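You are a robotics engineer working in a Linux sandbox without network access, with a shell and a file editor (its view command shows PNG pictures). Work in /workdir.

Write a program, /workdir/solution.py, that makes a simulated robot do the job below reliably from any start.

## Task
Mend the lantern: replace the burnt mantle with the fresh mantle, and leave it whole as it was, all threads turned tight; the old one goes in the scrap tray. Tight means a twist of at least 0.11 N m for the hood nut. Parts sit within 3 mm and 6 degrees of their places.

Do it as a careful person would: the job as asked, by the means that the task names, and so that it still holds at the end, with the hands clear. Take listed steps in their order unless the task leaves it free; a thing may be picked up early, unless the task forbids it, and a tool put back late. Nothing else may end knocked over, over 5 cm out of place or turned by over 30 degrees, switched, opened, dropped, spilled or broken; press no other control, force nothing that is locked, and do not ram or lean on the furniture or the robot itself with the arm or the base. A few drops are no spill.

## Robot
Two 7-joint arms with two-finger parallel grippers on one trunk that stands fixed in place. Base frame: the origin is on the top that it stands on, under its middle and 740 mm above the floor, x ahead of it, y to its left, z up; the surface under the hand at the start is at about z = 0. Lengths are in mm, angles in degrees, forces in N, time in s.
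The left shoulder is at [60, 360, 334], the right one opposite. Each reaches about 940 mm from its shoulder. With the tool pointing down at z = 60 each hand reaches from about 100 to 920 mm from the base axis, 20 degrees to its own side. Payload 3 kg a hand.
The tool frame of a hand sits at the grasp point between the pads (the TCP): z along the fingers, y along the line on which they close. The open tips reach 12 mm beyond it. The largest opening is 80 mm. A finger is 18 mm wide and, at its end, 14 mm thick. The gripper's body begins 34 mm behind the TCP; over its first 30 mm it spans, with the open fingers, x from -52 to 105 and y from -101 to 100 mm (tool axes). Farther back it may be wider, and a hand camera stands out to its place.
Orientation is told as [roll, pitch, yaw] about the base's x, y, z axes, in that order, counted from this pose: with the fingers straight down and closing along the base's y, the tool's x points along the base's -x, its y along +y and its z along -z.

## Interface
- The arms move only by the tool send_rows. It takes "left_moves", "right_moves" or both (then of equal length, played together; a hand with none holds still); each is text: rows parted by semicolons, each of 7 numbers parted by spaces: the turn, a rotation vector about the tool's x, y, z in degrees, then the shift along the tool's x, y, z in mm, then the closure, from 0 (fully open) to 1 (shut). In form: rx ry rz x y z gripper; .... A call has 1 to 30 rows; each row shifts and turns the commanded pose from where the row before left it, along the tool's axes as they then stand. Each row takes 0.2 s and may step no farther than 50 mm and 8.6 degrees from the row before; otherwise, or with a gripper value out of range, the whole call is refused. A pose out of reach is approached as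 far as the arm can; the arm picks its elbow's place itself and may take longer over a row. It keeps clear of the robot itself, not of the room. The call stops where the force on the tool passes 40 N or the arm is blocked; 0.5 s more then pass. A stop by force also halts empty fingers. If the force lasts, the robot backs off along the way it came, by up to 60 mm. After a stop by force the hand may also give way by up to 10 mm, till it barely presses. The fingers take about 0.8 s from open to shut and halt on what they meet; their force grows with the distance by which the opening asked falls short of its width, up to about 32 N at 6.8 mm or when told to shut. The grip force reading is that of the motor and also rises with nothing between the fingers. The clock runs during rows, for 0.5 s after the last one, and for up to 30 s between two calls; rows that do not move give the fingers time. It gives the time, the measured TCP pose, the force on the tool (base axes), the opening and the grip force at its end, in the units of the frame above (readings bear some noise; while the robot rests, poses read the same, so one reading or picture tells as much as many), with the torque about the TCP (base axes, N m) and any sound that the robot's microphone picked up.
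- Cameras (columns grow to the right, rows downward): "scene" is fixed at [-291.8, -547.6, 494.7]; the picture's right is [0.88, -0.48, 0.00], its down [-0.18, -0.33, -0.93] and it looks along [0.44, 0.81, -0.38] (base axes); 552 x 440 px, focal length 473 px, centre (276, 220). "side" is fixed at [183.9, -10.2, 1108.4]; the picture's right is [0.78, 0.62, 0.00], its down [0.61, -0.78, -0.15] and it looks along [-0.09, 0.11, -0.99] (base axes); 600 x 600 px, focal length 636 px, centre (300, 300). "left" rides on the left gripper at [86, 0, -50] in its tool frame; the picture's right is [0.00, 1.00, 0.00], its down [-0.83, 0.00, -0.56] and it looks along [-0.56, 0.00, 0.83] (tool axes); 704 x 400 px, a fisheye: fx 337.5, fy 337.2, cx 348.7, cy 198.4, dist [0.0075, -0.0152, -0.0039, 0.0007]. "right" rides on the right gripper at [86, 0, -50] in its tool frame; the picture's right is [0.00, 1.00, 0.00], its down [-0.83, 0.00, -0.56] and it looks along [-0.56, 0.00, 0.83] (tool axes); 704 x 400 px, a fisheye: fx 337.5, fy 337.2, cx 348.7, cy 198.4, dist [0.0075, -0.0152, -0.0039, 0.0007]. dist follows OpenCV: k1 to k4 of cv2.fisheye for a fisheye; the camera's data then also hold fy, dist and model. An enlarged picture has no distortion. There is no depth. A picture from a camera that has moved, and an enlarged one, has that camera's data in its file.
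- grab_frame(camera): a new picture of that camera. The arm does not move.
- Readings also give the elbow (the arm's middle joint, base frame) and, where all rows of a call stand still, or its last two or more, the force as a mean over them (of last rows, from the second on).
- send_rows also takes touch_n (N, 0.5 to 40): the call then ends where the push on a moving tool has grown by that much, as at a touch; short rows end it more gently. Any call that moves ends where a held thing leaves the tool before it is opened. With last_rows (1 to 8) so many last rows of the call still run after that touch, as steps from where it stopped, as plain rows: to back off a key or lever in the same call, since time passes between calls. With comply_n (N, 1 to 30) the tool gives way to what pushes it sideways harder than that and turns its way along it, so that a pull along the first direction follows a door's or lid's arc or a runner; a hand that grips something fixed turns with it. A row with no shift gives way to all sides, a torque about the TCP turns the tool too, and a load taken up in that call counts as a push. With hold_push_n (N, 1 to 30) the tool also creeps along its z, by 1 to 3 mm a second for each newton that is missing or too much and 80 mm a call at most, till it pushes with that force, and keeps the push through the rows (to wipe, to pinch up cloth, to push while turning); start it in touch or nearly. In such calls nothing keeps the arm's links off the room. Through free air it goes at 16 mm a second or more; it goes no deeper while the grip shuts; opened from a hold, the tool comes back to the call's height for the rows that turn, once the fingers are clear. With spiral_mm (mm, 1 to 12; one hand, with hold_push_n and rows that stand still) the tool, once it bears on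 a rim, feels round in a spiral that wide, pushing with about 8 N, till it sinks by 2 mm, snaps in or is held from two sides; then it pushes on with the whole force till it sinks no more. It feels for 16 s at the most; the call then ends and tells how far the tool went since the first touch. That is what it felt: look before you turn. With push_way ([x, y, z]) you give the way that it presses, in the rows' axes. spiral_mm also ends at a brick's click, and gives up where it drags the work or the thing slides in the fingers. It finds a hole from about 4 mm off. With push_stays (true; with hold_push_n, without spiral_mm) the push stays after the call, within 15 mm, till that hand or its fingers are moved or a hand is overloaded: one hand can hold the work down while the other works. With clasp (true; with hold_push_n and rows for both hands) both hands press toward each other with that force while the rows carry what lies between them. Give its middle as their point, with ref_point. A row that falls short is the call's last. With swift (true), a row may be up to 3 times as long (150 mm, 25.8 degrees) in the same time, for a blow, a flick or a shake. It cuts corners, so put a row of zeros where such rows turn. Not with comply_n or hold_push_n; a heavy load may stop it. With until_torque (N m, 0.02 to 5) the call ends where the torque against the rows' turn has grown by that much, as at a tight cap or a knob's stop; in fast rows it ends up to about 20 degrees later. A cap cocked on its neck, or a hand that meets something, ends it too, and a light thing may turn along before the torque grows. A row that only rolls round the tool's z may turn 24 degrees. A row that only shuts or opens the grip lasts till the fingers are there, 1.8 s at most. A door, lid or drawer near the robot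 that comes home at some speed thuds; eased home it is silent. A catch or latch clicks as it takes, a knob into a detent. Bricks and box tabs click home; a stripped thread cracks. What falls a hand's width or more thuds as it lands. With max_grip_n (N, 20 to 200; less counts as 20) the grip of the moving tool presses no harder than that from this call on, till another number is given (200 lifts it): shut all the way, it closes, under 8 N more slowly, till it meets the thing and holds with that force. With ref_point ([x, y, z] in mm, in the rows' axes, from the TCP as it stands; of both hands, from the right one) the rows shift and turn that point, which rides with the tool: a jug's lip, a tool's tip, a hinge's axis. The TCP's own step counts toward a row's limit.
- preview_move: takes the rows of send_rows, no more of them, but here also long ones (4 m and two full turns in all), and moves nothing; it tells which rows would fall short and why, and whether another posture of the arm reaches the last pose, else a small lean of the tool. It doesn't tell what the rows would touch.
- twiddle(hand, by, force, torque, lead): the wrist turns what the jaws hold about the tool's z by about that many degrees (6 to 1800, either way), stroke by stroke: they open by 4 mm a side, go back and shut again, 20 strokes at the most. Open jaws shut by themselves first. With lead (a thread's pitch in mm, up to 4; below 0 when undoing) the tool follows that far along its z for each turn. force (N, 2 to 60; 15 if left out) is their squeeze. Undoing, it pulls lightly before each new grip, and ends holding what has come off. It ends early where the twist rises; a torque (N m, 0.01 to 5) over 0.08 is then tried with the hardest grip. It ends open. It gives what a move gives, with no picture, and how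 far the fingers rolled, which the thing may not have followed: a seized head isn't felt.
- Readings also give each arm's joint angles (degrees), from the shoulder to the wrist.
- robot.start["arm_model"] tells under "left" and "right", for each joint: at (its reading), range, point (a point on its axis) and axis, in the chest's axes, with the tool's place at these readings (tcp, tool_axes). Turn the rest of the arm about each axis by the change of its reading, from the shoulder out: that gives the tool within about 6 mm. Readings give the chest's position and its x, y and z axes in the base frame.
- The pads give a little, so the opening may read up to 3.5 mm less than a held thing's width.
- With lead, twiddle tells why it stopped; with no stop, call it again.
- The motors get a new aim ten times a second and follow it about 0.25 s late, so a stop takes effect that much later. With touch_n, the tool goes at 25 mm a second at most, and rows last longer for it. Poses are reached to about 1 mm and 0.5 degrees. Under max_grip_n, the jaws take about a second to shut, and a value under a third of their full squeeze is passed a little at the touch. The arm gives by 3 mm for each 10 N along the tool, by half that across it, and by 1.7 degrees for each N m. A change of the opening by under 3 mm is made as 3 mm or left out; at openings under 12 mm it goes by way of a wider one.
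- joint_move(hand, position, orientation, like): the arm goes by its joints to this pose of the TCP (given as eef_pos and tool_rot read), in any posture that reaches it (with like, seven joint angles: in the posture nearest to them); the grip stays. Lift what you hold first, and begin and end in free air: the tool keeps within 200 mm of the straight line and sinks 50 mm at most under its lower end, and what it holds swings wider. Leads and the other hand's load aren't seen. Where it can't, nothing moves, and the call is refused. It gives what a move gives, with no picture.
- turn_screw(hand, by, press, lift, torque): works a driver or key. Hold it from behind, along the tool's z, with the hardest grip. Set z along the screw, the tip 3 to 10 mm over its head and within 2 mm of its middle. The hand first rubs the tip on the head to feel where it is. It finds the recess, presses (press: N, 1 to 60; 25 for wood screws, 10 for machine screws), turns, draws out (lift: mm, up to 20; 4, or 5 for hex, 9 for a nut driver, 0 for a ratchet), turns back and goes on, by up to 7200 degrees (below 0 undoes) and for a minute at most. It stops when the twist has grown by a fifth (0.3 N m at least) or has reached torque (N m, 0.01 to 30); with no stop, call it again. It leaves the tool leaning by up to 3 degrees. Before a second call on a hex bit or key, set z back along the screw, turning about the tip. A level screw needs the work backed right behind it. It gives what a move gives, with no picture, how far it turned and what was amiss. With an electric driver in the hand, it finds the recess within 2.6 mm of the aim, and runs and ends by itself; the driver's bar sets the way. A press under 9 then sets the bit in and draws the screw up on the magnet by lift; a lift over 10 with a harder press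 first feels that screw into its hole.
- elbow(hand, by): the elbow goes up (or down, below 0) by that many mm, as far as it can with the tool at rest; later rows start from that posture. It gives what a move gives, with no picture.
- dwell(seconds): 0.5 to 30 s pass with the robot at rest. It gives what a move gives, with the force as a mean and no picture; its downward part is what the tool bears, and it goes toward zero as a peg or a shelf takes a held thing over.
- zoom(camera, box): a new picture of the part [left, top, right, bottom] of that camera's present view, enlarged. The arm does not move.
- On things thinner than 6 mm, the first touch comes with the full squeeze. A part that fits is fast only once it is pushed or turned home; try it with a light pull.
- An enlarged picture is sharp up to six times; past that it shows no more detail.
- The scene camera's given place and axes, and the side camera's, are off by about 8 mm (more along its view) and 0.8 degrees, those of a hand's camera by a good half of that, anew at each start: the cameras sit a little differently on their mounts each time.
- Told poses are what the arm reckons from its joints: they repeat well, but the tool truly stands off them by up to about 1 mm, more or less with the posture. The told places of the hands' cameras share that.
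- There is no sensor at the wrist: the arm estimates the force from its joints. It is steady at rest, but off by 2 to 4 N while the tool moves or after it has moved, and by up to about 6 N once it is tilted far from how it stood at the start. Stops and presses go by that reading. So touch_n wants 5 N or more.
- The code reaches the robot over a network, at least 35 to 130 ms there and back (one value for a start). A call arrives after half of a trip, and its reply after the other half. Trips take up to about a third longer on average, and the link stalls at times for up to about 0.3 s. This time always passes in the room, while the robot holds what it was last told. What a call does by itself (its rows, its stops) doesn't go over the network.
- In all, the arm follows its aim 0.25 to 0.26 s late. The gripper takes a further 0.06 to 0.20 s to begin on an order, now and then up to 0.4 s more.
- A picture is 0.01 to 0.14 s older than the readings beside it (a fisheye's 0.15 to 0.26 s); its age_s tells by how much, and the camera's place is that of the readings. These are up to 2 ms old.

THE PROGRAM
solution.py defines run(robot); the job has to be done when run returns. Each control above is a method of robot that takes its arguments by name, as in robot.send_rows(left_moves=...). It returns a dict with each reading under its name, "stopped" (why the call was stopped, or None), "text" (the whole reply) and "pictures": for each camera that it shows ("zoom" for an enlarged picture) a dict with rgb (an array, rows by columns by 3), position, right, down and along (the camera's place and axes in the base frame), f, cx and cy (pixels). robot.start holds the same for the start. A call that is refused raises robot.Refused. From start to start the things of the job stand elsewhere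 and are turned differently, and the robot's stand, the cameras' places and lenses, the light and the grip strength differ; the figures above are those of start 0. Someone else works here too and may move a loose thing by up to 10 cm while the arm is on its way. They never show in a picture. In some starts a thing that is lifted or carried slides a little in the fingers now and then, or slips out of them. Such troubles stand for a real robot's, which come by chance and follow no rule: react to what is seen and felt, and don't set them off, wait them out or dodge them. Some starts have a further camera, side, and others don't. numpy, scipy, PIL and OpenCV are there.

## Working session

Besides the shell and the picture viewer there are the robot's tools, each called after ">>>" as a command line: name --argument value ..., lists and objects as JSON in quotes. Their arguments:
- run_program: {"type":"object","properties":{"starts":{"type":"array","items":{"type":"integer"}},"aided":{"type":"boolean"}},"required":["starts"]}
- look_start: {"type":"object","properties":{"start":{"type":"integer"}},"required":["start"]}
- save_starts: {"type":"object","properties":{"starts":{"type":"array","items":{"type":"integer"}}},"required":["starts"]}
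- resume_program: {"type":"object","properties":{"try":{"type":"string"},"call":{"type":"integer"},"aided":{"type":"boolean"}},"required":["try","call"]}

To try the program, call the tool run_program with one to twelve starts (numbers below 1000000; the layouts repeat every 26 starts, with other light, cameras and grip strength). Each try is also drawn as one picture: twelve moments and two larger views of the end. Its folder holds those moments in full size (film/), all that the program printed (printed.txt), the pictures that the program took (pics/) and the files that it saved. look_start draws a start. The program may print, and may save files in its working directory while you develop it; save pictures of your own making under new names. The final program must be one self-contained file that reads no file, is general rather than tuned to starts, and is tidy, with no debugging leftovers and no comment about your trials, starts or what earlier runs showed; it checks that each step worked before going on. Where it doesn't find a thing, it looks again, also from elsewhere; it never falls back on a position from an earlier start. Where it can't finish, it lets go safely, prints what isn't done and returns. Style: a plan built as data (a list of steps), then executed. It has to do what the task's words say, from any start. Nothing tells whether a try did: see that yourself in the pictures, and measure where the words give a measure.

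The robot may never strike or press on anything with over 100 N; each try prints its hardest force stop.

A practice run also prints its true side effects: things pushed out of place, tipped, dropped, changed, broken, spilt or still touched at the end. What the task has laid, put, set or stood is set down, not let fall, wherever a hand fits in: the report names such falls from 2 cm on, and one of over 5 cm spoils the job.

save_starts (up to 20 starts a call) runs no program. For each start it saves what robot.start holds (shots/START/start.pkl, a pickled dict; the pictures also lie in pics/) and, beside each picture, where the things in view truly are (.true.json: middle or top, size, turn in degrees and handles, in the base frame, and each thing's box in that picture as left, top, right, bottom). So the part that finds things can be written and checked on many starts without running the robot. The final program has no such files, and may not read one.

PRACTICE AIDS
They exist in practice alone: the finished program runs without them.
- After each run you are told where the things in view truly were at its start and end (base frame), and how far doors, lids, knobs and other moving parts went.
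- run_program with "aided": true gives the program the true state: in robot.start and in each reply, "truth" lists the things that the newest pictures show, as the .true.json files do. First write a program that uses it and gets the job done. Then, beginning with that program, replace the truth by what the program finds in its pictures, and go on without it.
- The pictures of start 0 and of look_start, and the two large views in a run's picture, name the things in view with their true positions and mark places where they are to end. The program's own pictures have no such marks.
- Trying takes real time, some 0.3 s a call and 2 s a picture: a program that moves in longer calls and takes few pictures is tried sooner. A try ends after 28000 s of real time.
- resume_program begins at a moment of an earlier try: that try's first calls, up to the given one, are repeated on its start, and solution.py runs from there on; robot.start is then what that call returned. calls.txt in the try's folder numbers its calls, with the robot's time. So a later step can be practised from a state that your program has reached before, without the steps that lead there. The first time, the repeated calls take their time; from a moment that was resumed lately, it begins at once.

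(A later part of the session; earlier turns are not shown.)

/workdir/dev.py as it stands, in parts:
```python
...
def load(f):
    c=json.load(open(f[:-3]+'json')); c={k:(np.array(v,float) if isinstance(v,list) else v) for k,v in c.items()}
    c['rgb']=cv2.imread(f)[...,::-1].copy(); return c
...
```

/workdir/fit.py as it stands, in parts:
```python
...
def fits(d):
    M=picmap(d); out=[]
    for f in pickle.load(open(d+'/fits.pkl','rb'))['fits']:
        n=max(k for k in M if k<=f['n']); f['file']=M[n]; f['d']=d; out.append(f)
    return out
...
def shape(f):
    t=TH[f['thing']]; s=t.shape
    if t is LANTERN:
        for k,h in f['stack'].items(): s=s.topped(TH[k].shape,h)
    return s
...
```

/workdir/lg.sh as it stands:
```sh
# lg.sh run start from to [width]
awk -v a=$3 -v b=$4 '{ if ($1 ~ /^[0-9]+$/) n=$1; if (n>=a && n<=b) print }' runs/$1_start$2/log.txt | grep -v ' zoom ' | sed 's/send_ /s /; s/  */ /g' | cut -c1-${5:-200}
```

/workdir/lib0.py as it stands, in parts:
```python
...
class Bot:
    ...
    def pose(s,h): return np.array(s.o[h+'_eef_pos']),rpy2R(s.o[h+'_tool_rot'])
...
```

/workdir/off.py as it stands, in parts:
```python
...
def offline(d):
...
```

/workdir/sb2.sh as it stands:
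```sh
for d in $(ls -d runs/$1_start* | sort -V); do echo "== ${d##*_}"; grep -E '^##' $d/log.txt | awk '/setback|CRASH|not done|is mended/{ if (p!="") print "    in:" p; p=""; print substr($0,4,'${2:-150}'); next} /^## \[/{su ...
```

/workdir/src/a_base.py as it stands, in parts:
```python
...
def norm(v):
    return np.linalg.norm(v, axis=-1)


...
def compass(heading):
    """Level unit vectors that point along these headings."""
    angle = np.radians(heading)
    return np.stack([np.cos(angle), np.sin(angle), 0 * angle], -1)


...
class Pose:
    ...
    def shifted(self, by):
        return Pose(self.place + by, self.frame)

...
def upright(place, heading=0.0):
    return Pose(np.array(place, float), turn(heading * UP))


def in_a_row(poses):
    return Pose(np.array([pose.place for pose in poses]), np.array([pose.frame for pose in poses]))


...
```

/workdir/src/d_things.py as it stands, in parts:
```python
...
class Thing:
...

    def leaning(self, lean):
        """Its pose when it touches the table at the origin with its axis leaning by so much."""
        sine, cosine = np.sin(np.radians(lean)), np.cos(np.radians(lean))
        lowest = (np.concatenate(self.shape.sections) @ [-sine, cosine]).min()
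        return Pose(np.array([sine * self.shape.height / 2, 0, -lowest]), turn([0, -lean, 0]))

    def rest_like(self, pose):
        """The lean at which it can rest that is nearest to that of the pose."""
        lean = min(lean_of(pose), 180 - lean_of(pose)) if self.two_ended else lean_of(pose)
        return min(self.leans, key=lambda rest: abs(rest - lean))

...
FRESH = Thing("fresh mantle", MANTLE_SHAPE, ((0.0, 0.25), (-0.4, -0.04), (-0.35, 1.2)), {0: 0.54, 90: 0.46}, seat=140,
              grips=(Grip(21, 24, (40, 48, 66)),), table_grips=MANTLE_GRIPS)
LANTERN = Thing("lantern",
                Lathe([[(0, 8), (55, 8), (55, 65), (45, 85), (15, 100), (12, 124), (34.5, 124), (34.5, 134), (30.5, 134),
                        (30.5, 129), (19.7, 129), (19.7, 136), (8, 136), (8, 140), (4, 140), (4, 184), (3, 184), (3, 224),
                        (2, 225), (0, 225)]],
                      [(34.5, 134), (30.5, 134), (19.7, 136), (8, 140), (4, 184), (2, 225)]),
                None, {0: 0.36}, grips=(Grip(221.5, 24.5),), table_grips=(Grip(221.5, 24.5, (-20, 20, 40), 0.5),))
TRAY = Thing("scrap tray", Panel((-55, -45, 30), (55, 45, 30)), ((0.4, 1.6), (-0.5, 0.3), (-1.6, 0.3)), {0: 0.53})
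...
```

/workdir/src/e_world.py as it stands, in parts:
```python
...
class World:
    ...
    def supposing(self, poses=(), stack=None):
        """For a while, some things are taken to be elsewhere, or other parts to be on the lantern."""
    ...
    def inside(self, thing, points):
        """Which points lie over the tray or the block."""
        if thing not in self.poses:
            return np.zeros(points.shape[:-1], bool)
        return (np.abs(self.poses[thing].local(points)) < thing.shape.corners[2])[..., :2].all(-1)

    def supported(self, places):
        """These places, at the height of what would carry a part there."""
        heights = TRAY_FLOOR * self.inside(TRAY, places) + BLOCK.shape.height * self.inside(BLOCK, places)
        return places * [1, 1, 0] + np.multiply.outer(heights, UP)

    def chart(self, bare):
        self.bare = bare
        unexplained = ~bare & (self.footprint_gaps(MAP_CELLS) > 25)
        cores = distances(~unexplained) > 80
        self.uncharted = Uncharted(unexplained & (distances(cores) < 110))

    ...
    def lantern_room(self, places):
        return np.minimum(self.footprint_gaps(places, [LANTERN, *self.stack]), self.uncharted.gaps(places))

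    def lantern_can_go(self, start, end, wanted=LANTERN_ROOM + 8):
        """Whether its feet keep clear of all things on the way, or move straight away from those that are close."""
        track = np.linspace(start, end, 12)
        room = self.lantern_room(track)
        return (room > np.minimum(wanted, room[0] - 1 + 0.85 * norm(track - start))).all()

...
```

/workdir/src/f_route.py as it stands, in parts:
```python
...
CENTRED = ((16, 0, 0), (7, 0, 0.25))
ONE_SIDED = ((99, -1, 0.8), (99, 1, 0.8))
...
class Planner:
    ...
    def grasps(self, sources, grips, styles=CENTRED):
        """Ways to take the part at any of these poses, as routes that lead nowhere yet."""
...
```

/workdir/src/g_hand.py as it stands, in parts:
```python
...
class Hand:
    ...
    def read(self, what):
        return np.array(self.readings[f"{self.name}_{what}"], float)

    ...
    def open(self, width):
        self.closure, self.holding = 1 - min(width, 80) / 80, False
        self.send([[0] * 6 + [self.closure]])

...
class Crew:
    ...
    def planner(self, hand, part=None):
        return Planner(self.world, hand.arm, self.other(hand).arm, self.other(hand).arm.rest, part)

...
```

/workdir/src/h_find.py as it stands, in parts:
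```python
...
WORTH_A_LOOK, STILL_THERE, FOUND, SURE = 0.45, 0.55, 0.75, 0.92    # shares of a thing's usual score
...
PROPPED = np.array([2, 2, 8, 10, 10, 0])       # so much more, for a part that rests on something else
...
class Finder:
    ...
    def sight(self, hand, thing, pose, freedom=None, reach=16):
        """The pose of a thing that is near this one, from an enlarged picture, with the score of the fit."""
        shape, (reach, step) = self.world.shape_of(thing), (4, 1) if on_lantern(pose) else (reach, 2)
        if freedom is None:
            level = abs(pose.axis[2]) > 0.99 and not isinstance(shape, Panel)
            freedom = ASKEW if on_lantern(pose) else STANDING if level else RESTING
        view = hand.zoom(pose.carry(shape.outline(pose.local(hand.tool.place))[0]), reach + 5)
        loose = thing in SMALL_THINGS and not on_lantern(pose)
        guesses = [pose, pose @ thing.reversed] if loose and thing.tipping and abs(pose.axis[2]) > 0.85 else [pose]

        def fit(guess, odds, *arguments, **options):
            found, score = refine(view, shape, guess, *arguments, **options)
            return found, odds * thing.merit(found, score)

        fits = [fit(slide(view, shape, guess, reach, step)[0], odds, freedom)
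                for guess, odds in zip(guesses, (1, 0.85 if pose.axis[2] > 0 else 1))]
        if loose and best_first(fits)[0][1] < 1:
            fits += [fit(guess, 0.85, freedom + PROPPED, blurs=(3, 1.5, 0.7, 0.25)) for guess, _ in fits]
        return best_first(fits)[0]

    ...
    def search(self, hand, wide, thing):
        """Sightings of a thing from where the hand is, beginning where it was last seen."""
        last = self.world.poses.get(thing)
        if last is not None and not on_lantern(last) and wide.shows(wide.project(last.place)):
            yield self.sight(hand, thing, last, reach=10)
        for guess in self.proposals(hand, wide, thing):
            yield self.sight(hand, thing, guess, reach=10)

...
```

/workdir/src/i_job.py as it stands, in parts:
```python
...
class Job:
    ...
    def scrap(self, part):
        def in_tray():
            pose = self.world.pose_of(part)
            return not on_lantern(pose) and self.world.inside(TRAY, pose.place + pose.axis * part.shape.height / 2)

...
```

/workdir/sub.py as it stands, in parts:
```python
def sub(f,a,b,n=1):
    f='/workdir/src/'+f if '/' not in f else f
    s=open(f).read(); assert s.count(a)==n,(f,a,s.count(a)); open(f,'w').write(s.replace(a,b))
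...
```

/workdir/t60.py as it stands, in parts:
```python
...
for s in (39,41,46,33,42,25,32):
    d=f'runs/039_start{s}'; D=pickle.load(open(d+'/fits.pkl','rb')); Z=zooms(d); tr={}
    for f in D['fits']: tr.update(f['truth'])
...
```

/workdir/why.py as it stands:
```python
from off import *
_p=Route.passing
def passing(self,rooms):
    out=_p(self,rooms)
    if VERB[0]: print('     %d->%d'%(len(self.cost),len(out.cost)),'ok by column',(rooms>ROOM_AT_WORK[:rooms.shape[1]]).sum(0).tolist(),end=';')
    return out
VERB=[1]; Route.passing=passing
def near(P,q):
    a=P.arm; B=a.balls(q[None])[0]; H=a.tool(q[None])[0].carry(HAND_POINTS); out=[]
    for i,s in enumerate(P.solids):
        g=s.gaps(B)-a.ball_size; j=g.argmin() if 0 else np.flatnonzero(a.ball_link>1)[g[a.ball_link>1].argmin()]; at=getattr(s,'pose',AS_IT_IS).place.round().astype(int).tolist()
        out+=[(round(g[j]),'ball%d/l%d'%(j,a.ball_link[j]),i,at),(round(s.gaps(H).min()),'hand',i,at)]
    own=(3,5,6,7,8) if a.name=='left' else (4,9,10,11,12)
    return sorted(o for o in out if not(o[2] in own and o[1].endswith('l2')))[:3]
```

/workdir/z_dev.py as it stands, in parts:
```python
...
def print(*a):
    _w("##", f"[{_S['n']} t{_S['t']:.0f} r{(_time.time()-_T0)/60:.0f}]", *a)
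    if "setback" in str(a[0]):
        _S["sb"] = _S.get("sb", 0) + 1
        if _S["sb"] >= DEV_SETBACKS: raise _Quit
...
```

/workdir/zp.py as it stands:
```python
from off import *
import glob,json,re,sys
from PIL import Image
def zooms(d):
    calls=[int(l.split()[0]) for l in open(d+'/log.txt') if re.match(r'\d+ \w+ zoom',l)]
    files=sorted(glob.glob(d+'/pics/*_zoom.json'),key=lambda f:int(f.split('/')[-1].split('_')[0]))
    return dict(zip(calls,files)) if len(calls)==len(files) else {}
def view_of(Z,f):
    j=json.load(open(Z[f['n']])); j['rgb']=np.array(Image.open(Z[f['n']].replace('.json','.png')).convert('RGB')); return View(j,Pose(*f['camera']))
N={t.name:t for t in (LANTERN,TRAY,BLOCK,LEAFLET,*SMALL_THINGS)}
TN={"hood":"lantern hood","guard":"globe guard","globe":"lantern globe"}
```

>>> run_program --starts '[4,8,12,1104,1057,1077,2,19,25,18,23,34]' --aided true

```text
start 4: the program ran to its end; ended at 1060 s after 743 calls; force stops 0; side effects: none; picture: runs/040_start4/film.png
truly, at the start (base frame, mm): fresh mantle middle [124.0, 184.0, 19.0], turned 54.0 degrees; lantern globe middle [170.0, 113.0, 157.0], turned -135.0 degrees; globe guard middle [170.0, 113.0, 158.0], turned -135.0 degrees; lantern hood middle [170.0, 113.0, 198.0], turned -135.0 degrees; hood nut middle [170.0, 113.0, 216.0], turned -135.0 degrees; burnt mantle middle [170.0, 113.0, 159.0], turned -135.0 degrees; scrap tray inside top [93.0, -116.0, 4.0], turned -145.0 degrees; leaflet middle [549.0, 77.0, 133.0], turned -132.0 degrees
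truly, at the end (base frame, mm): fresh mantle middle [169.0, 114.0, 159.0], turned 110.0 degrees; lantern globe middle [169.0, 114.0, 157.0], turned -125.0 degrees; globe guard middle [170.0, 114.0, 158.0], turned -135.0 degrees; lantern hood middle [169.0, 114.0, 198.0], turned -135.0 degrees; hood nut middle [169.0, 113.0, 216.0], turned -85.0 degrees; burnt mantle middle [93.0, -116.0, 23.0], turned -93.0 degrees; scrap tray inside top [93.0, -116.0, 4.0], turned -145.0 degrees
  return _methods._mean(a, axis=axis, dtype=dtype,
  ret = um.true_divide(
setbacks 0 ## [743 t1060 r28] the lantern is mended

start 8: the program ran to its end; ended at 1030 s after 705 calls; force stops 0; side effects: none; picture: runs/040_start8/film.png
truly, at the start (base frame, mm): fresh mantle middle [199.0, -296.0, 31.0], turned -108.0 degrees; lantern globe middle [110.0, -150.0, 157.0], turned 90.0 degrees; globe guard middle [110.0, -150.0, 158.0], turned 90.0 degrees; lantern hood middle [110.0, -150.0, 198.0], turned 90.0 degrees; hood nut middle [110.0, -150.0, 216.0], turned 90.0 degrees; burnt mantle middle [110.0, -150.0, 159.0], turned 90.0 degrees; scrap tray inside top [171.0, 101.0, 4.0], turned 119.0 degrees
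truly, at the end (base frame, mm): fresh mantle middle [112.0, -151.0, 159.0], turned -168.0 degrees; lantern globe middle [111.0, -152.0, 157.0], turned 94.0 degrees; globe guard middle [111.0, -152.0, 158.0], turned 91.0 degrees; lantern hood middle [112.0, -151.0, 198.0], turned 43.0 degrees; hood nut middle [111.0, -151.0, 216.0], turned 1.0 degrees; burnt mantle middle [182.0, 83.0, 23.0], turned 31.0 degrees; scrap tray inside top [171.0, 101.0, 4.0], turned 119.0 degrees
setbacks 0 ## [705 t1030 r26] the lantern is mended

start 12: the program ran to its end; ended at 1115 s after 734 calls; force stops 0; side effects: none; picture: runs/040_start12/film.png
truly, at the start (base frame, mm): fresh mantle middle [153.0, 254.0, 19.0], turned -5.0 degrees; lantern globe middle [140.0, 0.0, 157.0], turned -90.0 degrees; globe guard middle [140.0, 0.0, 158.0], turned -90.0 degrees; lantern hood middle [140.0, 0.0, 198.0], turned -90.0 degrees; hood nut middle [140.0, 0.0, 216.0], turned -90.0 degrees; burnt mantle middle [140.0, 0.0, 159.0], turned -90.0 degrees; scrap tray inside top [20.0, -195.0, 4.0], turned -110.0 degrees; leaflet middle [552.0, 199.0, 133.0], turned -91.0 degrees
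truly, at the end (base frame, mm): fresh mantle middle [142.0, 0.0, 159.0], turned 35.0 degrees; lantern globe middle [142.0, 0.0, 157.0], turned -90.0 degrees; globe guard middle [142.0, 0.0, 158.0], turned -91.0 degrees; lantern hood middle [143.0, 1.0, 198.0], turned -91.0 degrees; hood nut middle [143.0, 0.0, 216.0], turned -61.0 degrees; burnt mantle middle [19.0, -194.0, 23.0], turned -5.0 degrees; scrap tray inside top [20.0, -195.0, 4.0], turned -110.0 degrees
setbacks 0 ## [734 t1115 r28] the lantern is mended

start 1104: the program ran to its end; ended at 1195 s after 771 calls; force stops 0; side effects: none; picture: runs/040_start1104/film.png
truly, at the start (base frame, mm): fresh mantle middle [153.0, 254.0, 19.0], turned -5.0 degrees; lantern globe middle [140.0, 0.0, 157.0], turned -90.0 degrees; globe guard middle [140.0, 0.0, 158.0], turned -90.0 degrees; lantern hood middle [140.0, 0.0, 198.0], turned -90.0 degrees; hood nut middle [140.0, 0.0, 216.0], turned -90.0 degrees; scrap tray inside top [20.0, -195.0, 4.0], turned -110.0 degrees; leaflet middle [552.0, 199.0, 133.0], turned -91.0 degrees
truly, at the end (base frame, mm): fresh mantle middle [133.0, 2.0, 159.0], turned 34.0 degrees; lantern globe middle [134.0, 2.0, 157.0], turned -93.0 degrees; globe guard middle [133.0, 1.0, 158.0], turned -91.0 degrees; lantern hood middle [134.0, 2.0, 198.0], turned -89.0 degrees; hood nut middle [134.0, 1.0, 216.0], turned -14.0 degrees; burnt mantle middle [20.0, -191.0, 23.0], turned -13.0 degrees; scrap tray inside top [20.0, -195.0, 4.0], turned -110.0 degrees
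setbacks 0 ## [771 t1195 r31] the lantern is mended

start 1057: the program ran to its end; ended at 1160 s after 767 calls; force stops 0; side effects: none; picture: runs/040_start1057/film.png
truly, at the start (base frame, mm): fresh mantle middle [209.0, 302.0, 19.0], turned -16.0 degrees; lantern globe middle [190.0, 50.0, 157.0], turned -90.0 degrees; globe guard middle [190.0, 50.0, 158.0], turned -90.0 degrees; lantern hood middle [190.0, 50.0, 198.0], turned -90.0 degrees; hood nut middle [190.0, 50.0, 216.0], turned -90.0 degrees; burnt mantle middle [190.0, 50.0, 159.0], turned -90.0 degrees; scrap tray inside top [211.0, -204.0, 4.0], turned -65.0 degrees; leaflet middle [540.0, 210.0, 133.0], turned -81.0 degrees
truly, at the end (base frame, mm): 
setbacks 1 ## [767 t1160 r29] the lantern is mended

start 1077: the program ran to its end; ended at 1070 s after 719 calls; force stops 0; side effects: none; picture: runs/040_start1077/film.png
truly, at the start (base frame, mm): fresh mantle middle [249.0, 262.0, 19.0], turned -177.0 degrees; lantern globe middle [190.0, 50.0, 157.0], turned -90.0 degrees; globe guard middle [190.0, 50.0, 158.0], turned -90.0 degrees; lantern hood middle [190.0, 50.0, 198.0], turned -90.0 degrees; hood nut middle [190.0, 50.0, 216.0], turned -90.0 degrees; scrap tray inside top [200.0, -231.0, 4.0], turned -65.0 degrees; leaflet middle [452.0, 374.0, 133.0], turned -98.0 degrees
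truly, at the end (base frame, mm): fresh mantle middle [194.0, 54.0, 159.0], turned -150.0 degrees; lantern globe middle [193.0, 54.0, 157.0], turned -89.0 degrees; globe guard middle [194.0, 54.0, 158.0], turned -90.0 degrees; lantern hood middle [194.0, 54.0, 198.0], turned -90.0 degrees; hood nut middle [193.0, 53.0, 216.0], turned -30.0 degrees; burnt mantle middle [215.0, -225.0, 23.0], turned -49.0 degrees; scrap tray inside top [200.0, -232.0, 4.0], turned -65.0 degrees
setbacks 0 ## [719 t1070 r29] the lantern is mended

start 2: the program ran to its end; ended at 279 s after 155 calls; force stops 0; side effects: none; picture: runs/040_start2/film.png
truly, at the start (base frame, mm): fresh mantle middle [205.0, 295.0, 12.0], turned -25.0 degrees; lantern globe middle [190.0, 150.0, 157.0], turned -90.0 degrees; globe guard middle [190.0, 150.0, 158.0], turned -90.0 degrees; lantern hood middle [190.0, 150.0, 198.0], turned -90.0 degrees; hood nut middle [190.0, 150.0, 216.0], turned -90.0 degrees; burnt mantle middle [190.0, 150.0, 159.0], turned -90.0 degrees; scrap tray inside top [182.0, -43.0, 4.0], turned -96.0 degrees; leaflet middle [473.0, 413.0, 133.0], turned -105.0 degrees; mantle block middle [224.0, 347.0, 13.0], turned -114.0 degrees
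truly, at the end (base frame, mm): fresh mantle middle [134.0, 264.0, 12.0], turned -34.0 degrees; globe guard middle [157.0, 123.0, 158.0], turned -88.0 degrees; lantern hood middle [157.0, 123.0, 198.0], turned -88.0 degrees; hood nut middle [157.0, 123.0, 216.0], turned -88.0 degrees; scrap tray inside top [182.0, -43.0, 4.0], turned -96.0 degrees; mantle block middle [224.0, 347.0, 13.0], turned -114.0 degrees; lantern base middle [176.0, 124.0, 113.0], turned -88.0 degrees; leaflet middle [473.0, 413.0, 133.0], turned -105.0 degrees; scrap tray middle [182.0, -43.0, 15.0], turned -96.0 degrees
setbacks 6 ## [155 t273 r11]   setback: there is no room to work in

start 19: the program ran to its end; ended at 823 s after 489 calls; force stops 0; side effects: none; picture: runs/040_start19/film.png
truly, at the start (base frame, mm): fresh mantle middle [164.0, 35.0, 12.0], turned -34.0 degrees; lantern globe middle [254.0, 170.0, 157.0], turned 45.0 degrees; globe guard middle [254.0, 170.0, 158.0], turned 45.0 degrees; lantern hood middle [254.0, 170.0, 198.0], turned 45.0 degrees; hood nut middle [254.0, 170.0, 216.0], turned 45.0 degrees; burnt mantle middle [254.0, 170.0, 159.0], turned 45.0 degrees; scrap tray inside top [409.0, 302.0, 4.0], turned 34.0 degrees; lantern base middle [241.0, 183.0, 113.0], turned 45.0 degrees
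truly, at the end (base frame, mm): fresh mantle middle [259.0, 1.0, 12.0], turned -29.0 degrees; lantern globe middle [529.0, 119.0, 28.0], turned 105.0 degrees; globe guard middle [151.0, -107.0, 29.0], turned 118.0 degrees; lantern hood middle [408.0, 30.0, 11.0], turned 16.0 degrees; hood nut middle [440.0, 120.0, 7.0], turned 145.0 degrees; burnt mantle middle [415.0, 293.0, 23.0], turned 18.0 degrees; scrap tray inside top [409.0, 302.0, 4.0], turned 34.0 degrees; mantle block middle [145.0, -36.0, 13.0], turned 48.0 degrees; lantern base middle [243.0, 182.0, 113.0], turned 45.0 degrees
setbacks 6 ## [489 t823 r87]   setback: there is no room to work in

start 25: the program ran to its end; ended at 968 s after 685 calls; force stops 0; side effects: none; picture: runs/040_start25/film.png
truly, at the start (base frame, mm): fresh mantle middle [333.0, -167.0, 12.0], turned 176.0 degrees; lantern globe middle [160.0, -100.0, 157.0], turned 90.0 degrees; globe guard middle [160.0, -100.0, 158.0], turned 90.0 degrees; lantern hood middle [160.0, -100.0, 198.0], turned 90.0 degrees; hood nut middle [160.0, -100.0, 216.0], turned 90.0 degrees; burnt mantle middle [160.0, -100.0, 159.0], turned 90.0 degrees; scrap tray inside top [169.0, 85.0, 4.0], turned 79.0 degrees
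truly, at the end (base frame, mm): fresh mantle middle [160.0, -94.0, 159.0], turned 147.0 degrees; lantern globe middle [160.0, -94.0, 157.0], turned 88.0 degrees; globe guard middle [160.0, -94.0, 158.0], turned 88.0 degrees; lantern hood middle [160.0, -94.0, 198.0], turned 91.0 degrees; hood nut middle [160.0, -95.0, 216.0], turned 147.0 degrees; burnt mantle middle [181.0, 84.0, 23.0], turned 78.0 degrees; scrap tray inside top [169.0, 85.0, 4.0], turned 79.0 degrees
setbacks 0 ## [685 t968 r26] the lantern is mended

start 18: the program ran to its end; ended at 1133 s after 781 calls; force stops 0; side effects: none; picture: runs/040_start18/film.png
truly, at the start (base frame, mm): fresh mantle middle [299.0, 343.0, 19.0], turned 46.0 degrees; lantern globe middle [240.0, 200.0, 157.0], turned -90.0 degrees; globe guard middle [240.0, 200.0, 158.0], turned -90.0 degrees; lantern hood middle [240.0, 200.0, 198.0], turned -90.0 degrees; hood nut middle [240.0, 200.0, 216.0], turned -90.0 degrees; burnt mantle middle [240.0, 200.0, 159.0], turned -90.0 degrees; scrap tray inside top [143.0, -46.0, 4.0], turned -54.0 degrees; leaflet middle [440.0, 604.0, 133.0], turned -101.0 degrees; mantle block middle [230.0, 400.0, 13.0], turned -90.0 degrees; lantern base middle [259.0, 200.0, 113.0], turned -90.0 degrees
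truly, at the end (base frame, mm): fresh mantle middle [239.0, 201.0, 159.0], turned 106.0 degrees; lantern globe middle [239.0, 201.0, 157.0], turned -93.0 degrees; globe guard middle [239.0, 201.0, 158.0], turned -94.0 degrees; lantern hood middle [238.0, 200.0, 198.0], turned -96.0 degrees; hood nut middle [239.0, 200.0, 216.0], turned -1.0 degrees; scrap tray inside top [143.0, -46.0, 4.0], turned -54.0 degrees
setbacks 1 ## [781 t1133 r31] the lantern is mended

start 23: the program ran to its end; ended at 1078 s after 748 calls; force stops 0; side effects: none; picture: runs/040_start23/film.png
truly, at the start (base frame, mm): fresh mantle middle [153.0, -96.0, 19.0], turned 123.0 degrees; lantern globe middle [240.0, -200.0, 157.0], turned -90.0 degrees; globe guard middle [240.0, -200.0, 158.0], turned -90.0 degrees; lantern hood middle [240.0, -200.0, 198.0], turned -90.0 degrees; hood nut middle [240.0, -200.0, 216.0], turned -90.0 degrees; burnt mantle middle [240.0, -200.0, 159.0], turned -90.0 degrees; scrap tray inside top [305.0, -433.0, 4.0], turned -60.0 degrees; leaflet middle [567.0, 12.0, 133.0], turned -82.0 degrees; scrap tray middle [305.0, -433.0, 15.0], turned -60.0 degrees
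truly, at the end (base frame, mm): fresh mantle middle [245.0, -196.0, 159.0], turned 97.0 degrees; lantern globe middle [245.0, -197.0, 157.0], turned -92.0 degrees; globe guard middle [245.0, -197.0, 158.0], turned -94.0 degrees; lantern hood middle [245.0, -197.0, 198.0], turned -92.0 degrees; hood nut middle [244.0, -197.0, 216.0], turned -40.0 degrees; burnt mantle middle [318.0, -427.0, 23.0], turned -78.0 degrees; scrap tray inside top [305.0, -433.0, 4.0], turned -60.0 degrees
  return _methods._mean(a, axis=axis, dtype=dtype,
  ret = ret.dtype.type(ret / rcount)
  ret = um.true_divide(
setbacks 1 ## [748 t1078 r28] the lantern is mended

start 34: the program ran to its end; ended at 1208 s after 799 calls; force stops 0; side effects: none; picture: runs/040_start34/film.png
truly, at the start (base frame, mm): fresh mantle middle [199.0, -296.0, 31.0], turned -108.0 degrees; lantern globe middle [110.0, -150.0, 157.0], turned 90.0 degrees; globe guard middle [110.0, -150.0, 158.0], turned 90.0 degrees; lantern hood middle [110.0, -150.0, 198.0], turned 90.0 degrees; hood nut middle [110.0, -150.0, 216.0], turned 90.0 degrees; burnt mantle middle [110.0, -150.0, 159.0], turned 90.0 degrees; scrap tray inside top [171.0, 101.0, 4.0], turned 119.0 degrees
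truly, at the end (base frame, mm): fresh mantle middle [112.0, -151.0, 159.0], turned 155.0 degrees; lantern globe middle [112.0, -152.0, 157.0], turned 88.0 degrees; globe guard middle [112.0, -151.0, 158.0], turned 90.0 degrees; lantern hood middle [112.0, -151.0, 198.0], turned 89.0 degrees; hood nut middle [112.0, -152.0, 216.0], turned 153.0 degrees; burnt mantle middle [186.0, 109.0, 23.0], turned 79.0 degrees; scrap tray inside top [171.0, 101.0, 4.0], turned 119.0 degrees
setbacks 0 ## [799 t1208 r30] the lantern is mended
```

```bash
cd /workdir; ./sb2.sh 040 160; grep -E 'route|^##' runs/040_start2/log.txt | tail -22 | cut -c1-220; echo; grep -E 'route|^##' runs/040_start19/log.txt | sed -n '20,200p' | grep -v 'open 80 .* lift 0.0' | cut -c1-200 | tail -40
```

```text
== start2
    in: clear the way for the fresh mantle
[142 t264 r9]   setback: the fresh mantle is not where it was expected
[155 t273 r10]   setback: there is no room to work in
[155 t273 r10]   setback: there is no room to work in
[155 t273 r10]   setback: there is no room to work in
[155 t273 r11]   setback: there is no room to work in
[155 t273 r11]   setback: there is no room to work in
== start4
    in: withdraw the hands
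[743 t1060 r28] the lantern is mended
== start8
    in: withdraw the hands
[705 t1030 r26] the lantern is mended
== start12
    in: withdraw the hands
[734 t1115 r28] the lantern is mended
== start18
    in: clear the way for the fresh mantle
[97 t176 r5]   setback: the fingers did not close on the fresh mantle
    in: withdraw the hands
[781 t1133 r31] the lantern is mended
== start19
    in: take off the guard
[345 t513 r13]   setback: the right arm stopped: stopped in row 12 (right hand): the held thing left the tool; the commanded pose is now the measured one
    in: put on the fresh mantle
[485 t686 r32]   setback: there is no room to work in
[486 t720 r44]   setback: there is no room to work in
[487 t754 r57]   setback: there is no room to work in
[488 t788 r72]   setback: there is no room to work in
[489 t823 r87]   setback: there is no room to work in
== start23
    in: put on the hood
[470 t734 r19]   setback: the hood is not where it was expected
    in: withdraw the hands
[748 t1078 r28] the lantern is mended
== start25
    in: withdraw the hands
[685 t968 r26] the lantern is mended
== start34
    in: withdraw the hands
[799 t1208 r30] the lantern is mended
== start1057
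    in: put on the fresh mantle
[385 t581 r14]   setback: the fresh mantle is not where it was expected
    in: withdraw the hands
[767 t1160 r29] the lantern is mended
== start1077
    in: withdraw the hands
[719 t1070 r29] the lantern is mended
== start1104
    in: withdraw the hands
[771 t1195 r31] the lantern is mended
   route right of 6 cost 0.16 src (222,195,266) goal (222,195,266) open 80 h196 t35 lift 0.0
   route right of 6 cost 0.18 src (190,150,280) goal (190,150,280) open 80 h196 t0 lift 0.0
   route right of 6 cost 0.12 src (190,150,280) goal (190,150,280) open 80 h316 t0 lift 0.0
   route right of 6 cost 2.43 src (242,170,266) goal (242,170,266) open 80 h241 t35 lift 0.0
   route right of 6 cost 0.50 src (190,169,277) goal (190,169,277) open 80 h271 t15 lift 0.0
## camera error right (0.2,-1.6,0.1) (-0.03,-0.13,-0.24) lantern (189.4,149.8,0.0)
## [68 t127 r3] find the other things
   route right of 12 cost 0.12 src (230,0,440) goal (230,0,440) open 80 h195 t30 lift 0.0
   route right of 12 cost 0.13 src (330,220,440) goal (330,220,440) open 80 h165 t22 lift 0.0
   route right of 12 cost 0.12 src (330,-220,440) goal (330,-220,440) open 80 h180 t22 lift 0.0
## [106 t157 r4] clear the way for the fresh mantle
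   route right of 12 cost 0.41 src (189,150,0) goal (159,124,0) open 40 h290 t0 lift 0.0
   route right of 1 cost 5.47 src (195,278,12) goal (350,41,13) open 54 h334 t20 lift 70.0
   route left of 1 cost 7.74 src (215,311,14) goal (336,160,13) open 54 h148 t48 lift 150.0
## [142 t264 r9]   setback: the fresh mantle is not where it was expected
   route left of 6 cost 1.64 src (215,311,270) goal (215,311,270) open 80 h120 t34 lift 0.0
## [155 t273 r10]   setback: there is no room to work in
## [155 t273 r10]   setback: there is no room to work in
## [155 t273 r10]   setback: there is no room to work in
## [155 t273 r11]   setback: there is no room to work in
## [155 t273 r11]   setback: there is no room to work in
## world {'lantern': '(156.5,123.1,0.0)', 'leaflet': '(382.0,435.2,-1.1)', 'scrap tray': '(180.8,-42.9,-0.2)', 'mantle block': '(222.6,346.5,-1.7)', 'fresh mantle': '(144.5,278.1,11.0)'} {'burnt mantle': 140, 'globe': 12

## [106 t171 r4] clear the way for the fresh mantle
   route right of 1 cost 2.62 src (175,51,12) goal (270,16,13) open 40 h236 t0 lift 70.0
## [124 t209 r6] unscrew the nut
   route right of 6 cost 0.42 src (256,170,215) goal (256,170,215) open 40 h280 t0 lift 0.0
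## [299 t434 r11] take off the nut
   route right of 6 cost 3.19 src (257,169,215) goal (440,120,0) open 40 h310 t0 lift 70.0
## [316 t462 r12] take off the hood
   route right of 6 cost 3.30 src (258,168,187) goal (410,30,0) open 50 h300 t0 lift 70.0
## [334 t490 r12] take off the guard
   route right of 12 cost 3.39 src (258,169,129) goal (200,-150,0) open 76 h230 t40 lift 70.0
## [345 t513 r13]   setback: the right arm stopped: stopped in row 12 (right hand): the held thing left the tool; the commanded pose is now the measured one
## [431 t560 r16] take off the globe
   route right of 12 cost 3.70 src (258,168,129) goal (530,120,0) open 64 h240 t42 lift 70.0
## [448 t617 r17] put the burnt mantle in the scrap tray
   route right of 12 cost 2.86 src (257,169,140) goal (413,290,4) open 40 h160 t40 lift 70.0
## [469 t648 r17] put on the fresh mantle
   route left of 10 cost 2.63 src (269,18,11) goal (369,-60,13) open 54 h152 t20 lift 70.0
   route left of 6 cost 4.71 src (250,-16,7) goal (280,-106,13) open 31 h63 t23 lift 70.0
## [485 t686 r32]   setback: there is no room to work in
## [486 t720 r44]   setback: there is no room to work in
## [487 t754 r57]   setback: there is no room to work in
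## [488 t788 r72]   setback: there is no room to work in
## [489 t823 r87]   setback: there is no room to work in
## world {'lantern': '(257.1,168.9,0.0)', 'scrap tray': '(409.6,302.2,-0.7)', 'mantle block': '(145.2,-35.9,0.3)', 'leaflet': '(-109.3,-12.8,2.2)', 'fresh mantle': '(267.1,15.3,2.8)', 'hood nut': '(44
```

```bash
cd /workdir; ./lg.sh 040 2 120 156 200; echo; ./lg.sh 040 19 469 486 200
```

```text
 fit 120 lantern foot (156.5,123.1,0.2) ax (0.00,0.00,1.00) yaw0 moved (0.7,0.5,0.2) score 0.41 
121 right joint t216 r1 (260.0,267.9,341.4) h335 t20 F (1.3,1.0,0.5) M (0.07,0.02,-0.07) w40.7 q (38,22,34,94,9,66,-88) 
122 right joint t217 r1 (220.7,287.3,88.9) h334 t20 F (2.4,-0.2,1.5) M (0.03,0.01,-0.03) w40.7 q (46,43,29,102,0,38,-86) 
123 right s t218 r1 (220.5,286.7,89.3) h334 t20 F (2.9,-0.1,0.5) M (0.02,0.01,-0.07) w53.7 q (46,43,29,102,1,38,-86) 
124 right preview_move every row is in reach
 route right of 1 cost 5.47 src (195,278,12) goal (350,41,13) open 54 h334 t20 lift 70.0
 fit 125 fresh mantle foot (212.3,311.9,11.8) ax (-0.44,-0.90,0.00) yaw64 moved (0.5,-0.2,-0.3) score 0.41 ERR (-1.0,-0.1,-0.2) tilt90
 fit 125 fresh mantle foot (215.0,311.2,14.3) ax (-0.52,-0.85,-0.09) yaw-149 moved (2.7,-0.8,2.5) score 0.52 ERR (0.1,0.0,0.7) tilt90
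126 right joint t236 r1 (354.0,243.1,343.9) h302 t9 F (0.1,0.9,0.1) M (-0.04,0.20,-0.06) w53.7 q (45,25,22,84,-0,75,-57) 
127 right joint t237 r1 (360.3,73.7,620.9) h265 t5 F (1.8,0.3,0.9) M (-0.11,0.00,0.03) w53.7 q (44,6,13,66,0,113,-28) 
128 right joint t239 r1 (226.1,-187.6,804.7) h226 t6 F (1.3,0.6,-1.1) M (-0.02,0.16,-0.13) w53.7 q (45,-12,1,48,1,150,-0) 
129 right joint t241 r1 (299.0,-343.2,804.9) h184 t6 F (0.2,3.4,-0.1) M (-0.44,-0.02,0.07) w53.7 q (4,-12,-0,47,1,150,-0) 
130 right joint t243 r1 (249.1,-507.3,804.8) h142 t6 F (2.3,0.2,-0.4) M (-0.15,0.32,0.08) w53.7 q (-36,-12,-1,48,0,150,0) 
131 right joint t245 r1 (103.1,-595.5,804.3) h100 t6 F (2.1,1.2,0.5) M (0.06,0.11,-0.10) w53.7 q (-76,-12,-2,48,-0,150,1) 
132 right joint t247 r1 (-65.4,-564.3,803.9) h58 t6 F (1.9,0.2,1.1) M (-0.10,0.03,0.08) w53.7 q (-116,-12,-4,49,-1,150,2) 
133 left joint t250 r1 (11.7,590.9,763.8) h270 t5 F (0.1,-1.0,-0.2) M (0.18,0.01,0.05) w80.0 q (-68,-27,-14,72,-11,138,2) 
134 left joint t252 r1 (103.7,622.5,677.7) h233 t6 F (0.0,-1.3,0.6) M (0.26,0.02,0.20) w80.0 q (-25,-41,-22,96,-20,127,1) 
135 left joint t254 r1 (262.0,582.3,550.0) h189 t7 F (-0.4,0.0,1.6) M (0.19,-0.09,0.38) w80.0 q (19,-55,-31,120,-30,115,-1) 
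136 left joint t256 r1 (357.3,371.4,404.7) h137 t6 F (-1.4,1.3,0.1) M (-0.09,-0.13,0.26) w80.0 q (64,-68,-40,144,-39,102,-2) 
137 left joint t258 r1 (189.7,148.0,278.3) h76 t0 F (0.7,0.8,0.0) M (0.21,-0.10,0.06) w80.0 q (110,-81,-49,168,-48,89,-2) 
138 left joint t260 r1 (282.3,216.7,248.5) h117 t27 F (-1.6,0.2,0.7) M (0.24,-0.16,0.04) w80.0 q (59,-35,-14,162,-27,75,2) 
139 left joint t262 r1 (247.1,263.4,72.1) h148 t48 F (-0.1,0.7,0.1) M (0.00,-0.17,0.16) w80.0 q (13,10,16,157,-8,61,8) 
140 left s t264 r1 (247.1,263.5,72.1) h148 t48 F (-0.3,0.5,-0.1) M (-0.01,-0.16,0.16) w54.0 q (13,10,16,157,-8,61,8) 
141 left preview_move every row is in reach
 route left of 1 cost 7.74 src (215,311,14) goal (336,160,13) open 54 h148 t48 lift 150.0
 fit 142 fresh mantle foot (216.5,314.8,14.6) ax (-0.51,-0.86,-0.09) yaw-147 moved (-0.5,-0.3,0.3) score 0.05 ERR (72.9,34.5,1.0) tilt90
 fit 142 fresh mantle foot (208.6,316.8,28.9) ax (-0.30,-0.89,-0.35) yaw-172 moved (-7.9,2.0,14.3) score 0.15 ERR (69.0,35.9,10.2) tilt90
## [142 t264 r9] setback: the fresh mantle is not where it was expected
143 left s t270 r19 {'touch_n': 7} (274.3,243.2,103.5) h148 t48 F (-0.9,1.6,0.2) M (0.00,-0.16,-0.04) w54.0 q (14,8,17,152,-6,69,7) 
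144 left joint t272 r1 (261.4,281.1,213.2) h135 t42 F (-0.8,1.6,1.7) M (0.17,-0.02,0.03) w54.0 q (27,-22,6,160,-11,82,-6) 
145 left joint t273 r1 (215.1,311.2,270.3) h120 t34 F (1.2,2.8,0.3) M (-0.02,-0.04,0.06) w54.0 q (40,-51,-5,169,-16,94,-18) 
 route left of 6 cost 1.64 src (215,311,270) goal (215,311,270) open 80 h120 t34 lift 0.0
146 left grab_frame 
 fit 147 fresh mantle foot (208.8,321.0,14.5) ax (-0.44,-0.89,-0.09) yaw-143 moved (-4.2,1.9,0.2) score 0.12 ERR (66.4,40.1,0.8) tilt90
 fit 147 fresh mantle foot (206.3,321.7,12.9) ax (-0.38,-0.93,0.04) yaw152 moved (-2.5,0.7,-1.5) score 0.19 ERR (65.1,40.1,1.7) tilt90
 fit 155 fresh mantle foot (144.5,278.1,11.0) ax (-0.57,-0.82,0.00) yaw56 moved (-0.0,-0.3,-1.2) score 0.48 ERR (-0.2,-1.6,-1.0) tilt90
## [155 t273 r10] setback: there is no room to work in
## [155 t273 r10] setback: there is no room to work in
## [155 t273 r10] setback: there is no room to work in
## [155 t273 r11] setback: there is no room to work in
## [155 t273 r11] setback: there is no room to work in
## world {'lantern': '(156.5,123.1,0.0)', 'leaflet': '(382.0,435.2,-1.1)', 'scrap tray': '(180.8,-42.9,-0.2)', 'mantle block': '(222.6,346.5,-1.7)', 'fresh mantle': '(144.5,278.1,11.0)'} {'burnt mantl

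 fit 469 fresh mantle foot (416.2,293.1,2.5) ax (0.00,0.00,1.00) yaw-40 moved (-0.1,0.9,-1.5) score 0.59 ERR (1.2,0.1,-1.5) tilt0
## [469 t648 r17] put on the fresh mantle
470 right joint t657 r1 (479.9,178.7,308.6) h120 t41 F (-2.4,-1.0,1.2) M (-0.11,0.03,-0.34) w39.9 q (24,22,23,100,39,54,83) 
471 right joint t660 r1 (682.6,-380.6,508.1) h111 t29 F (-2.5,-1.2,1.6) M (-0.02,0.02,-0.08) w39.9 q (-23,11,14,83,26,86,55) 
472 right joint t663 r1 (302.0,-762.5,683.0) h93 t12 F (-1.1,-1.1,0.7) M (0.12,0.03,-0.01) w39.9 q (-50,-1,-15,66,13,118,28) 
473 right joint t666 r1 (-65.2,-564.5,804.2) h59 t6 F (-0.5,-1.3,0.0) M (0.11,-0.01,-0.01) w39.9 q (-114,-12,-5,48,-1,150,2) 
474 left joint t668 r1 (258.7,-17.3,645.6) h121 t33 F (1.0,0.2,2.6) M (-0.25,0.06,-0.02) w80.0 q (72,15,-13,48,0,150,0) 
475 left joint t670 r1 (317.8,-97.7,410.3) h132 t26 F (1.5,2.5,3.5) M (-0.41,0.09,0.25) w80.0 q (74,12,-17,90,6,105,9) 
476 left joint t672 r1 (303.0,-22.3,173.1) h151 t20 F (0.8,1.0,1.8) M (-0.09,0.04,0.15) w80.0 q (70,8,-16,132,12,59,18) 
477 left joint t673 r1 (275.8,-7.6,88.4) h151 t20 F (-0.9,2.2,0.9) M (-0.34,-0.09,0.03) w80.0 q (73,16,-16,138,19,46,13) 
478 left s t674 r1 (275.8,-7.6,88.4) h151 t20 F (-0.9,2.2,0.8) M (-0.34,-0.07,0.03) w54.0 q (73,16,-16,138,19,46,13) 
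479 left preview_move every row is in reach
 route left of 10 cost 2.63 src (269,18,11) goal (369,-60,13) open 54 h152 t20 lift 70.0
 fit 480 fresh mantle foot (267.8,17.4,11.0) ax (-0.49,-0.87,0.00) yaw61 moved (-0.9,-0.2,0.1) score 0.39 ERR (-0.5,-0.1,-1.0) tilt90
 fit 480 fresh mantle foot (267.5,17.8,12.4) ax (-0.45,-0.88,-0.13) yaw-137 moved (-0.3,0.4,1.5) score 0.52 ERR (-0.1,0.1,-2.1) tilt90
481 right joint t683 r1 (-65.3,-565.0,804.0) h59 t6 F (-1.0,-1.8,0.0) M (0.12,0.01,0.02) w39.9 q (-114,-12,-5,48,-1,150,2) 
482 left joint t684 r1 (255.2,-12.2,77.6) h63 t22 F (1.8,4.3,1.0) M (-0.49,0.19,0.07) w54.0 q (75,16,-9,140,-20,42,-33) 
483 left s t686 r1 (255.3,-12.1,77.5) h63 t22 F (1.9,4.3,1.0) M (-0.49,0.21,0.07) w30.9 q (75,16,-9,140,-20,42,-33) 
484 left preview_move every row is in reach
 route left of 6 cost 4.71 src (250,-16,7) goal (280,-106,13) open 31 h63 t23 lift 70.0
 fit 485 fresh mantle foot (267.8,16.9,12.4) ax (-0.50,-0.86,-0.13) yaw-139 moved (0.3,-1.0,-0.0) score 0.37 ERR (-0.6,-0.4,-2.1) tilt90
 fit 485 fresh mantle foot (267.1,15.3,2.8) ax (-0.49,-0.86,0.15) yaw47 moved (-0.8,-1.5,-9.6) score 0.51 ERR (-1.3,-2.0,-6.4) tilt90
## [485 t686 r32] setback: there is no room to work in
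486 left s t720 r19 {'touch_n': 7} (248.9,-27.6,120.0) h63 t22 F (1.2,1.8,0.7) M (-0.08,0.14,0.00) w30.9 q (76,11,-7,139,-18,49,-34) 
## [486 t720 r44] setback: there is no room to work in
```

```bash
cd /workdir; cat > e.py <<'E'
from sub import *
sub('h_find.py','''            fits += [fit(guess, 0.85, freedom + PROPPED, blurs=(3, 1.5, 0.7, 0.25)) for guess, _ in fits]
''','''            askew = [fit(guess, 0.85, freedom + PROPPED, blurs=(3, 1.5, 0.7, 0.25)) for guess, score in fits if score < FOUND]
            fits += [(found, score) for found, score in askew if self.world.is_propped(thing, found)]
''')
sub('e_world.py','''    def chart(self, bare):''','''    def is_propped(self, part, pose):
        """Whether a part's middle is higher than it would be at rest on the level."""
        level = part.leaning(part.rest_like(pose)).shifted(self.supported(pose.place))
        return part.middle(pose)[2] > part.middle(level)[2] + 3.5

    def chart(self, bare):''')
sub('d_things.py','''    def leaning(self, lean):''','''    def middle(self, pose):
        return pose.place + pose.axis * self.shape.height / 2

    def leaning(self, lean):''')
sub('i_job.py','''self.world.inside(TRAY, pose.place + pose.axis * part.shape.height / 2)''','''self.world.inside(TRAY, part.middle(pose))''')
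E
python3 e.py; cat > t64.py <<'E'
from zp import *
# scripted displacements seen so far
for d in sorted(glob.glob('runs/0[2-4][0-9]_start*')):
    try: D=pickle.load(open(d+'/fits.pkl','rb')); L=open(d+'/log.txt').read()
    except Exception: continue
    m=re.search(r'\[(\d+) .*setback: (the (.*) is not where it was expected|the fingers did not close on the (.*))',L)
    if not m: continue
    name=m.group(3) or m.group(4); n=int(m.group(1)); key=TN.get(name,name); tr=[]
    for f in D['fits']:
        t=f.get('truth',{}).get(key)
        if t and t['centre'][2]<60 and (not tr or norm(np.subtract(t['centre'],tr[-1][1]))>8): tr.append((f['n'],t['centre'],t.get('tilt')))
    a=[x for x in tr if x[0]<n-3][-1:]; b=[x for x in tr if x[0]>=n-3][:1]
    if a and b: print(d[5:],name,n,a[0][1:],b[0][1:],'d%.0f'%norm(np.subtract(a[0][1],b[0][1])))
E
OMP_NUM_THREADS=1 python3 t64.py; cat > t65.py <<'E'
from why import *
job,D=offline('runs/040_start2'); w=job.world
for h in job.crew.hands:
    P=job.crew.planner(h,FRESH); src=w.poses[FRESH]; S=in_a_row([src,src@FRESH.reversed])
    print(h.name); g2=P.grasps(S,FRESH.grips+FRESH.table_grips,CENTRED+ONE_SIDED); print(len(g2.cost))
VERB[0]=0
here=w.poses[LANTERN].place; print(w.lantern_room(here),[ (L,[h for h in range(0,360,20) if w.lantern_can_go(here,here+L*compass(h))]) for L in (40,80,125)])
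with w.supposing({LANTERN:upright((300,0,0))}):
    VERB[0]=1
    for h in job.crew.hands:
        P=job.crew.planner(h,FRESH); print(h.name); g2=P.grasps(S,FRESH.grips+FRESH.table_grips,CENTRED+ONE_SIDED); print(len(g2.cost))
E
OMP_NUM_THREADS=1 python3 t65.py
```

```text
028_start7 globe 351 ([289.0, -180.0, 28.0], 0) ([225.0, -209.0, 28.0], 0) d70
031_start8 hood nut 467 ([290.0, -59.0, 7.0], 0) ([379.0, -54.0, 7.0], 0) d89
036_start16 hood 480 ([379.0, -121.0, 11.0], 0) ([433.0, -79.0, 11.0], 0) d68
036_start19 guard 467 ([140.0, -181.0, 29.0], 0) ([190.0, -236.0, 29.0], 0) d74
036_start9 globe 398 ([382.0, 27.0, 28.0], 0) ([419.0, 94.0, 28.0], 0) d77
038_start4 globe 448 ([320.0, 150.0, 28.0], 0) ([220.0, 165.0, 28.0], 0) d101
039_start42 fresh mantle 102 ([188.0, 304.0, 19.0], 0) ([263.0, 249.0, 12.0], 90) d93
040_start1057 fresh mantle 385 ([209.0, 302.0, 19.0], 0) ([287.0, 334.0, 12.0], 90) d85
040_start18 fresh mantle 97 ([299.0, 343.0, 19.0], 0) ([239.0, 302.0, 12.0], 90) d73
040_start2 fresh mantle 142 ([205.0, 295.0, 12.0], 90) ([134.0, 264.0, 12.0], 90) d77
040_start23 hood 470 ([438.0, -301.0, 11.0], 0) ([423.0, -210.0, 11.0], 0) d92
left
     1088->0 ok by column [0, 76];     0->0 ok by column [0, 0, 0, 0, 0, 0];     0->0 ok by column [0, 0, 0, 0, 0, 0];0
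right
     1088->0 ok by column [0, 76];     0->0 ok by column [0, 0, 0, 0, 0, 0];     0->0 ok by column [0, 0, 0, 0, 0, 0];0
107.51246436223015 [(40, [0, 20, 40, 160]), (80, [0, 20, 40]), (125, [0])]
left
     1088->0 ok by column [0, 100];     0->0 ok by column [0, 0, 0, 0, 0, 0];     0->0 ok by column [0, 0, 0, 0, 0, 0];0
right
     1088->0 ok by column [0, 100];     0->0 ok by column [0, 0, 0, 0, 0, 0];     0->0 ok by column [0, 0, 0, 0, 0, 0];0
```

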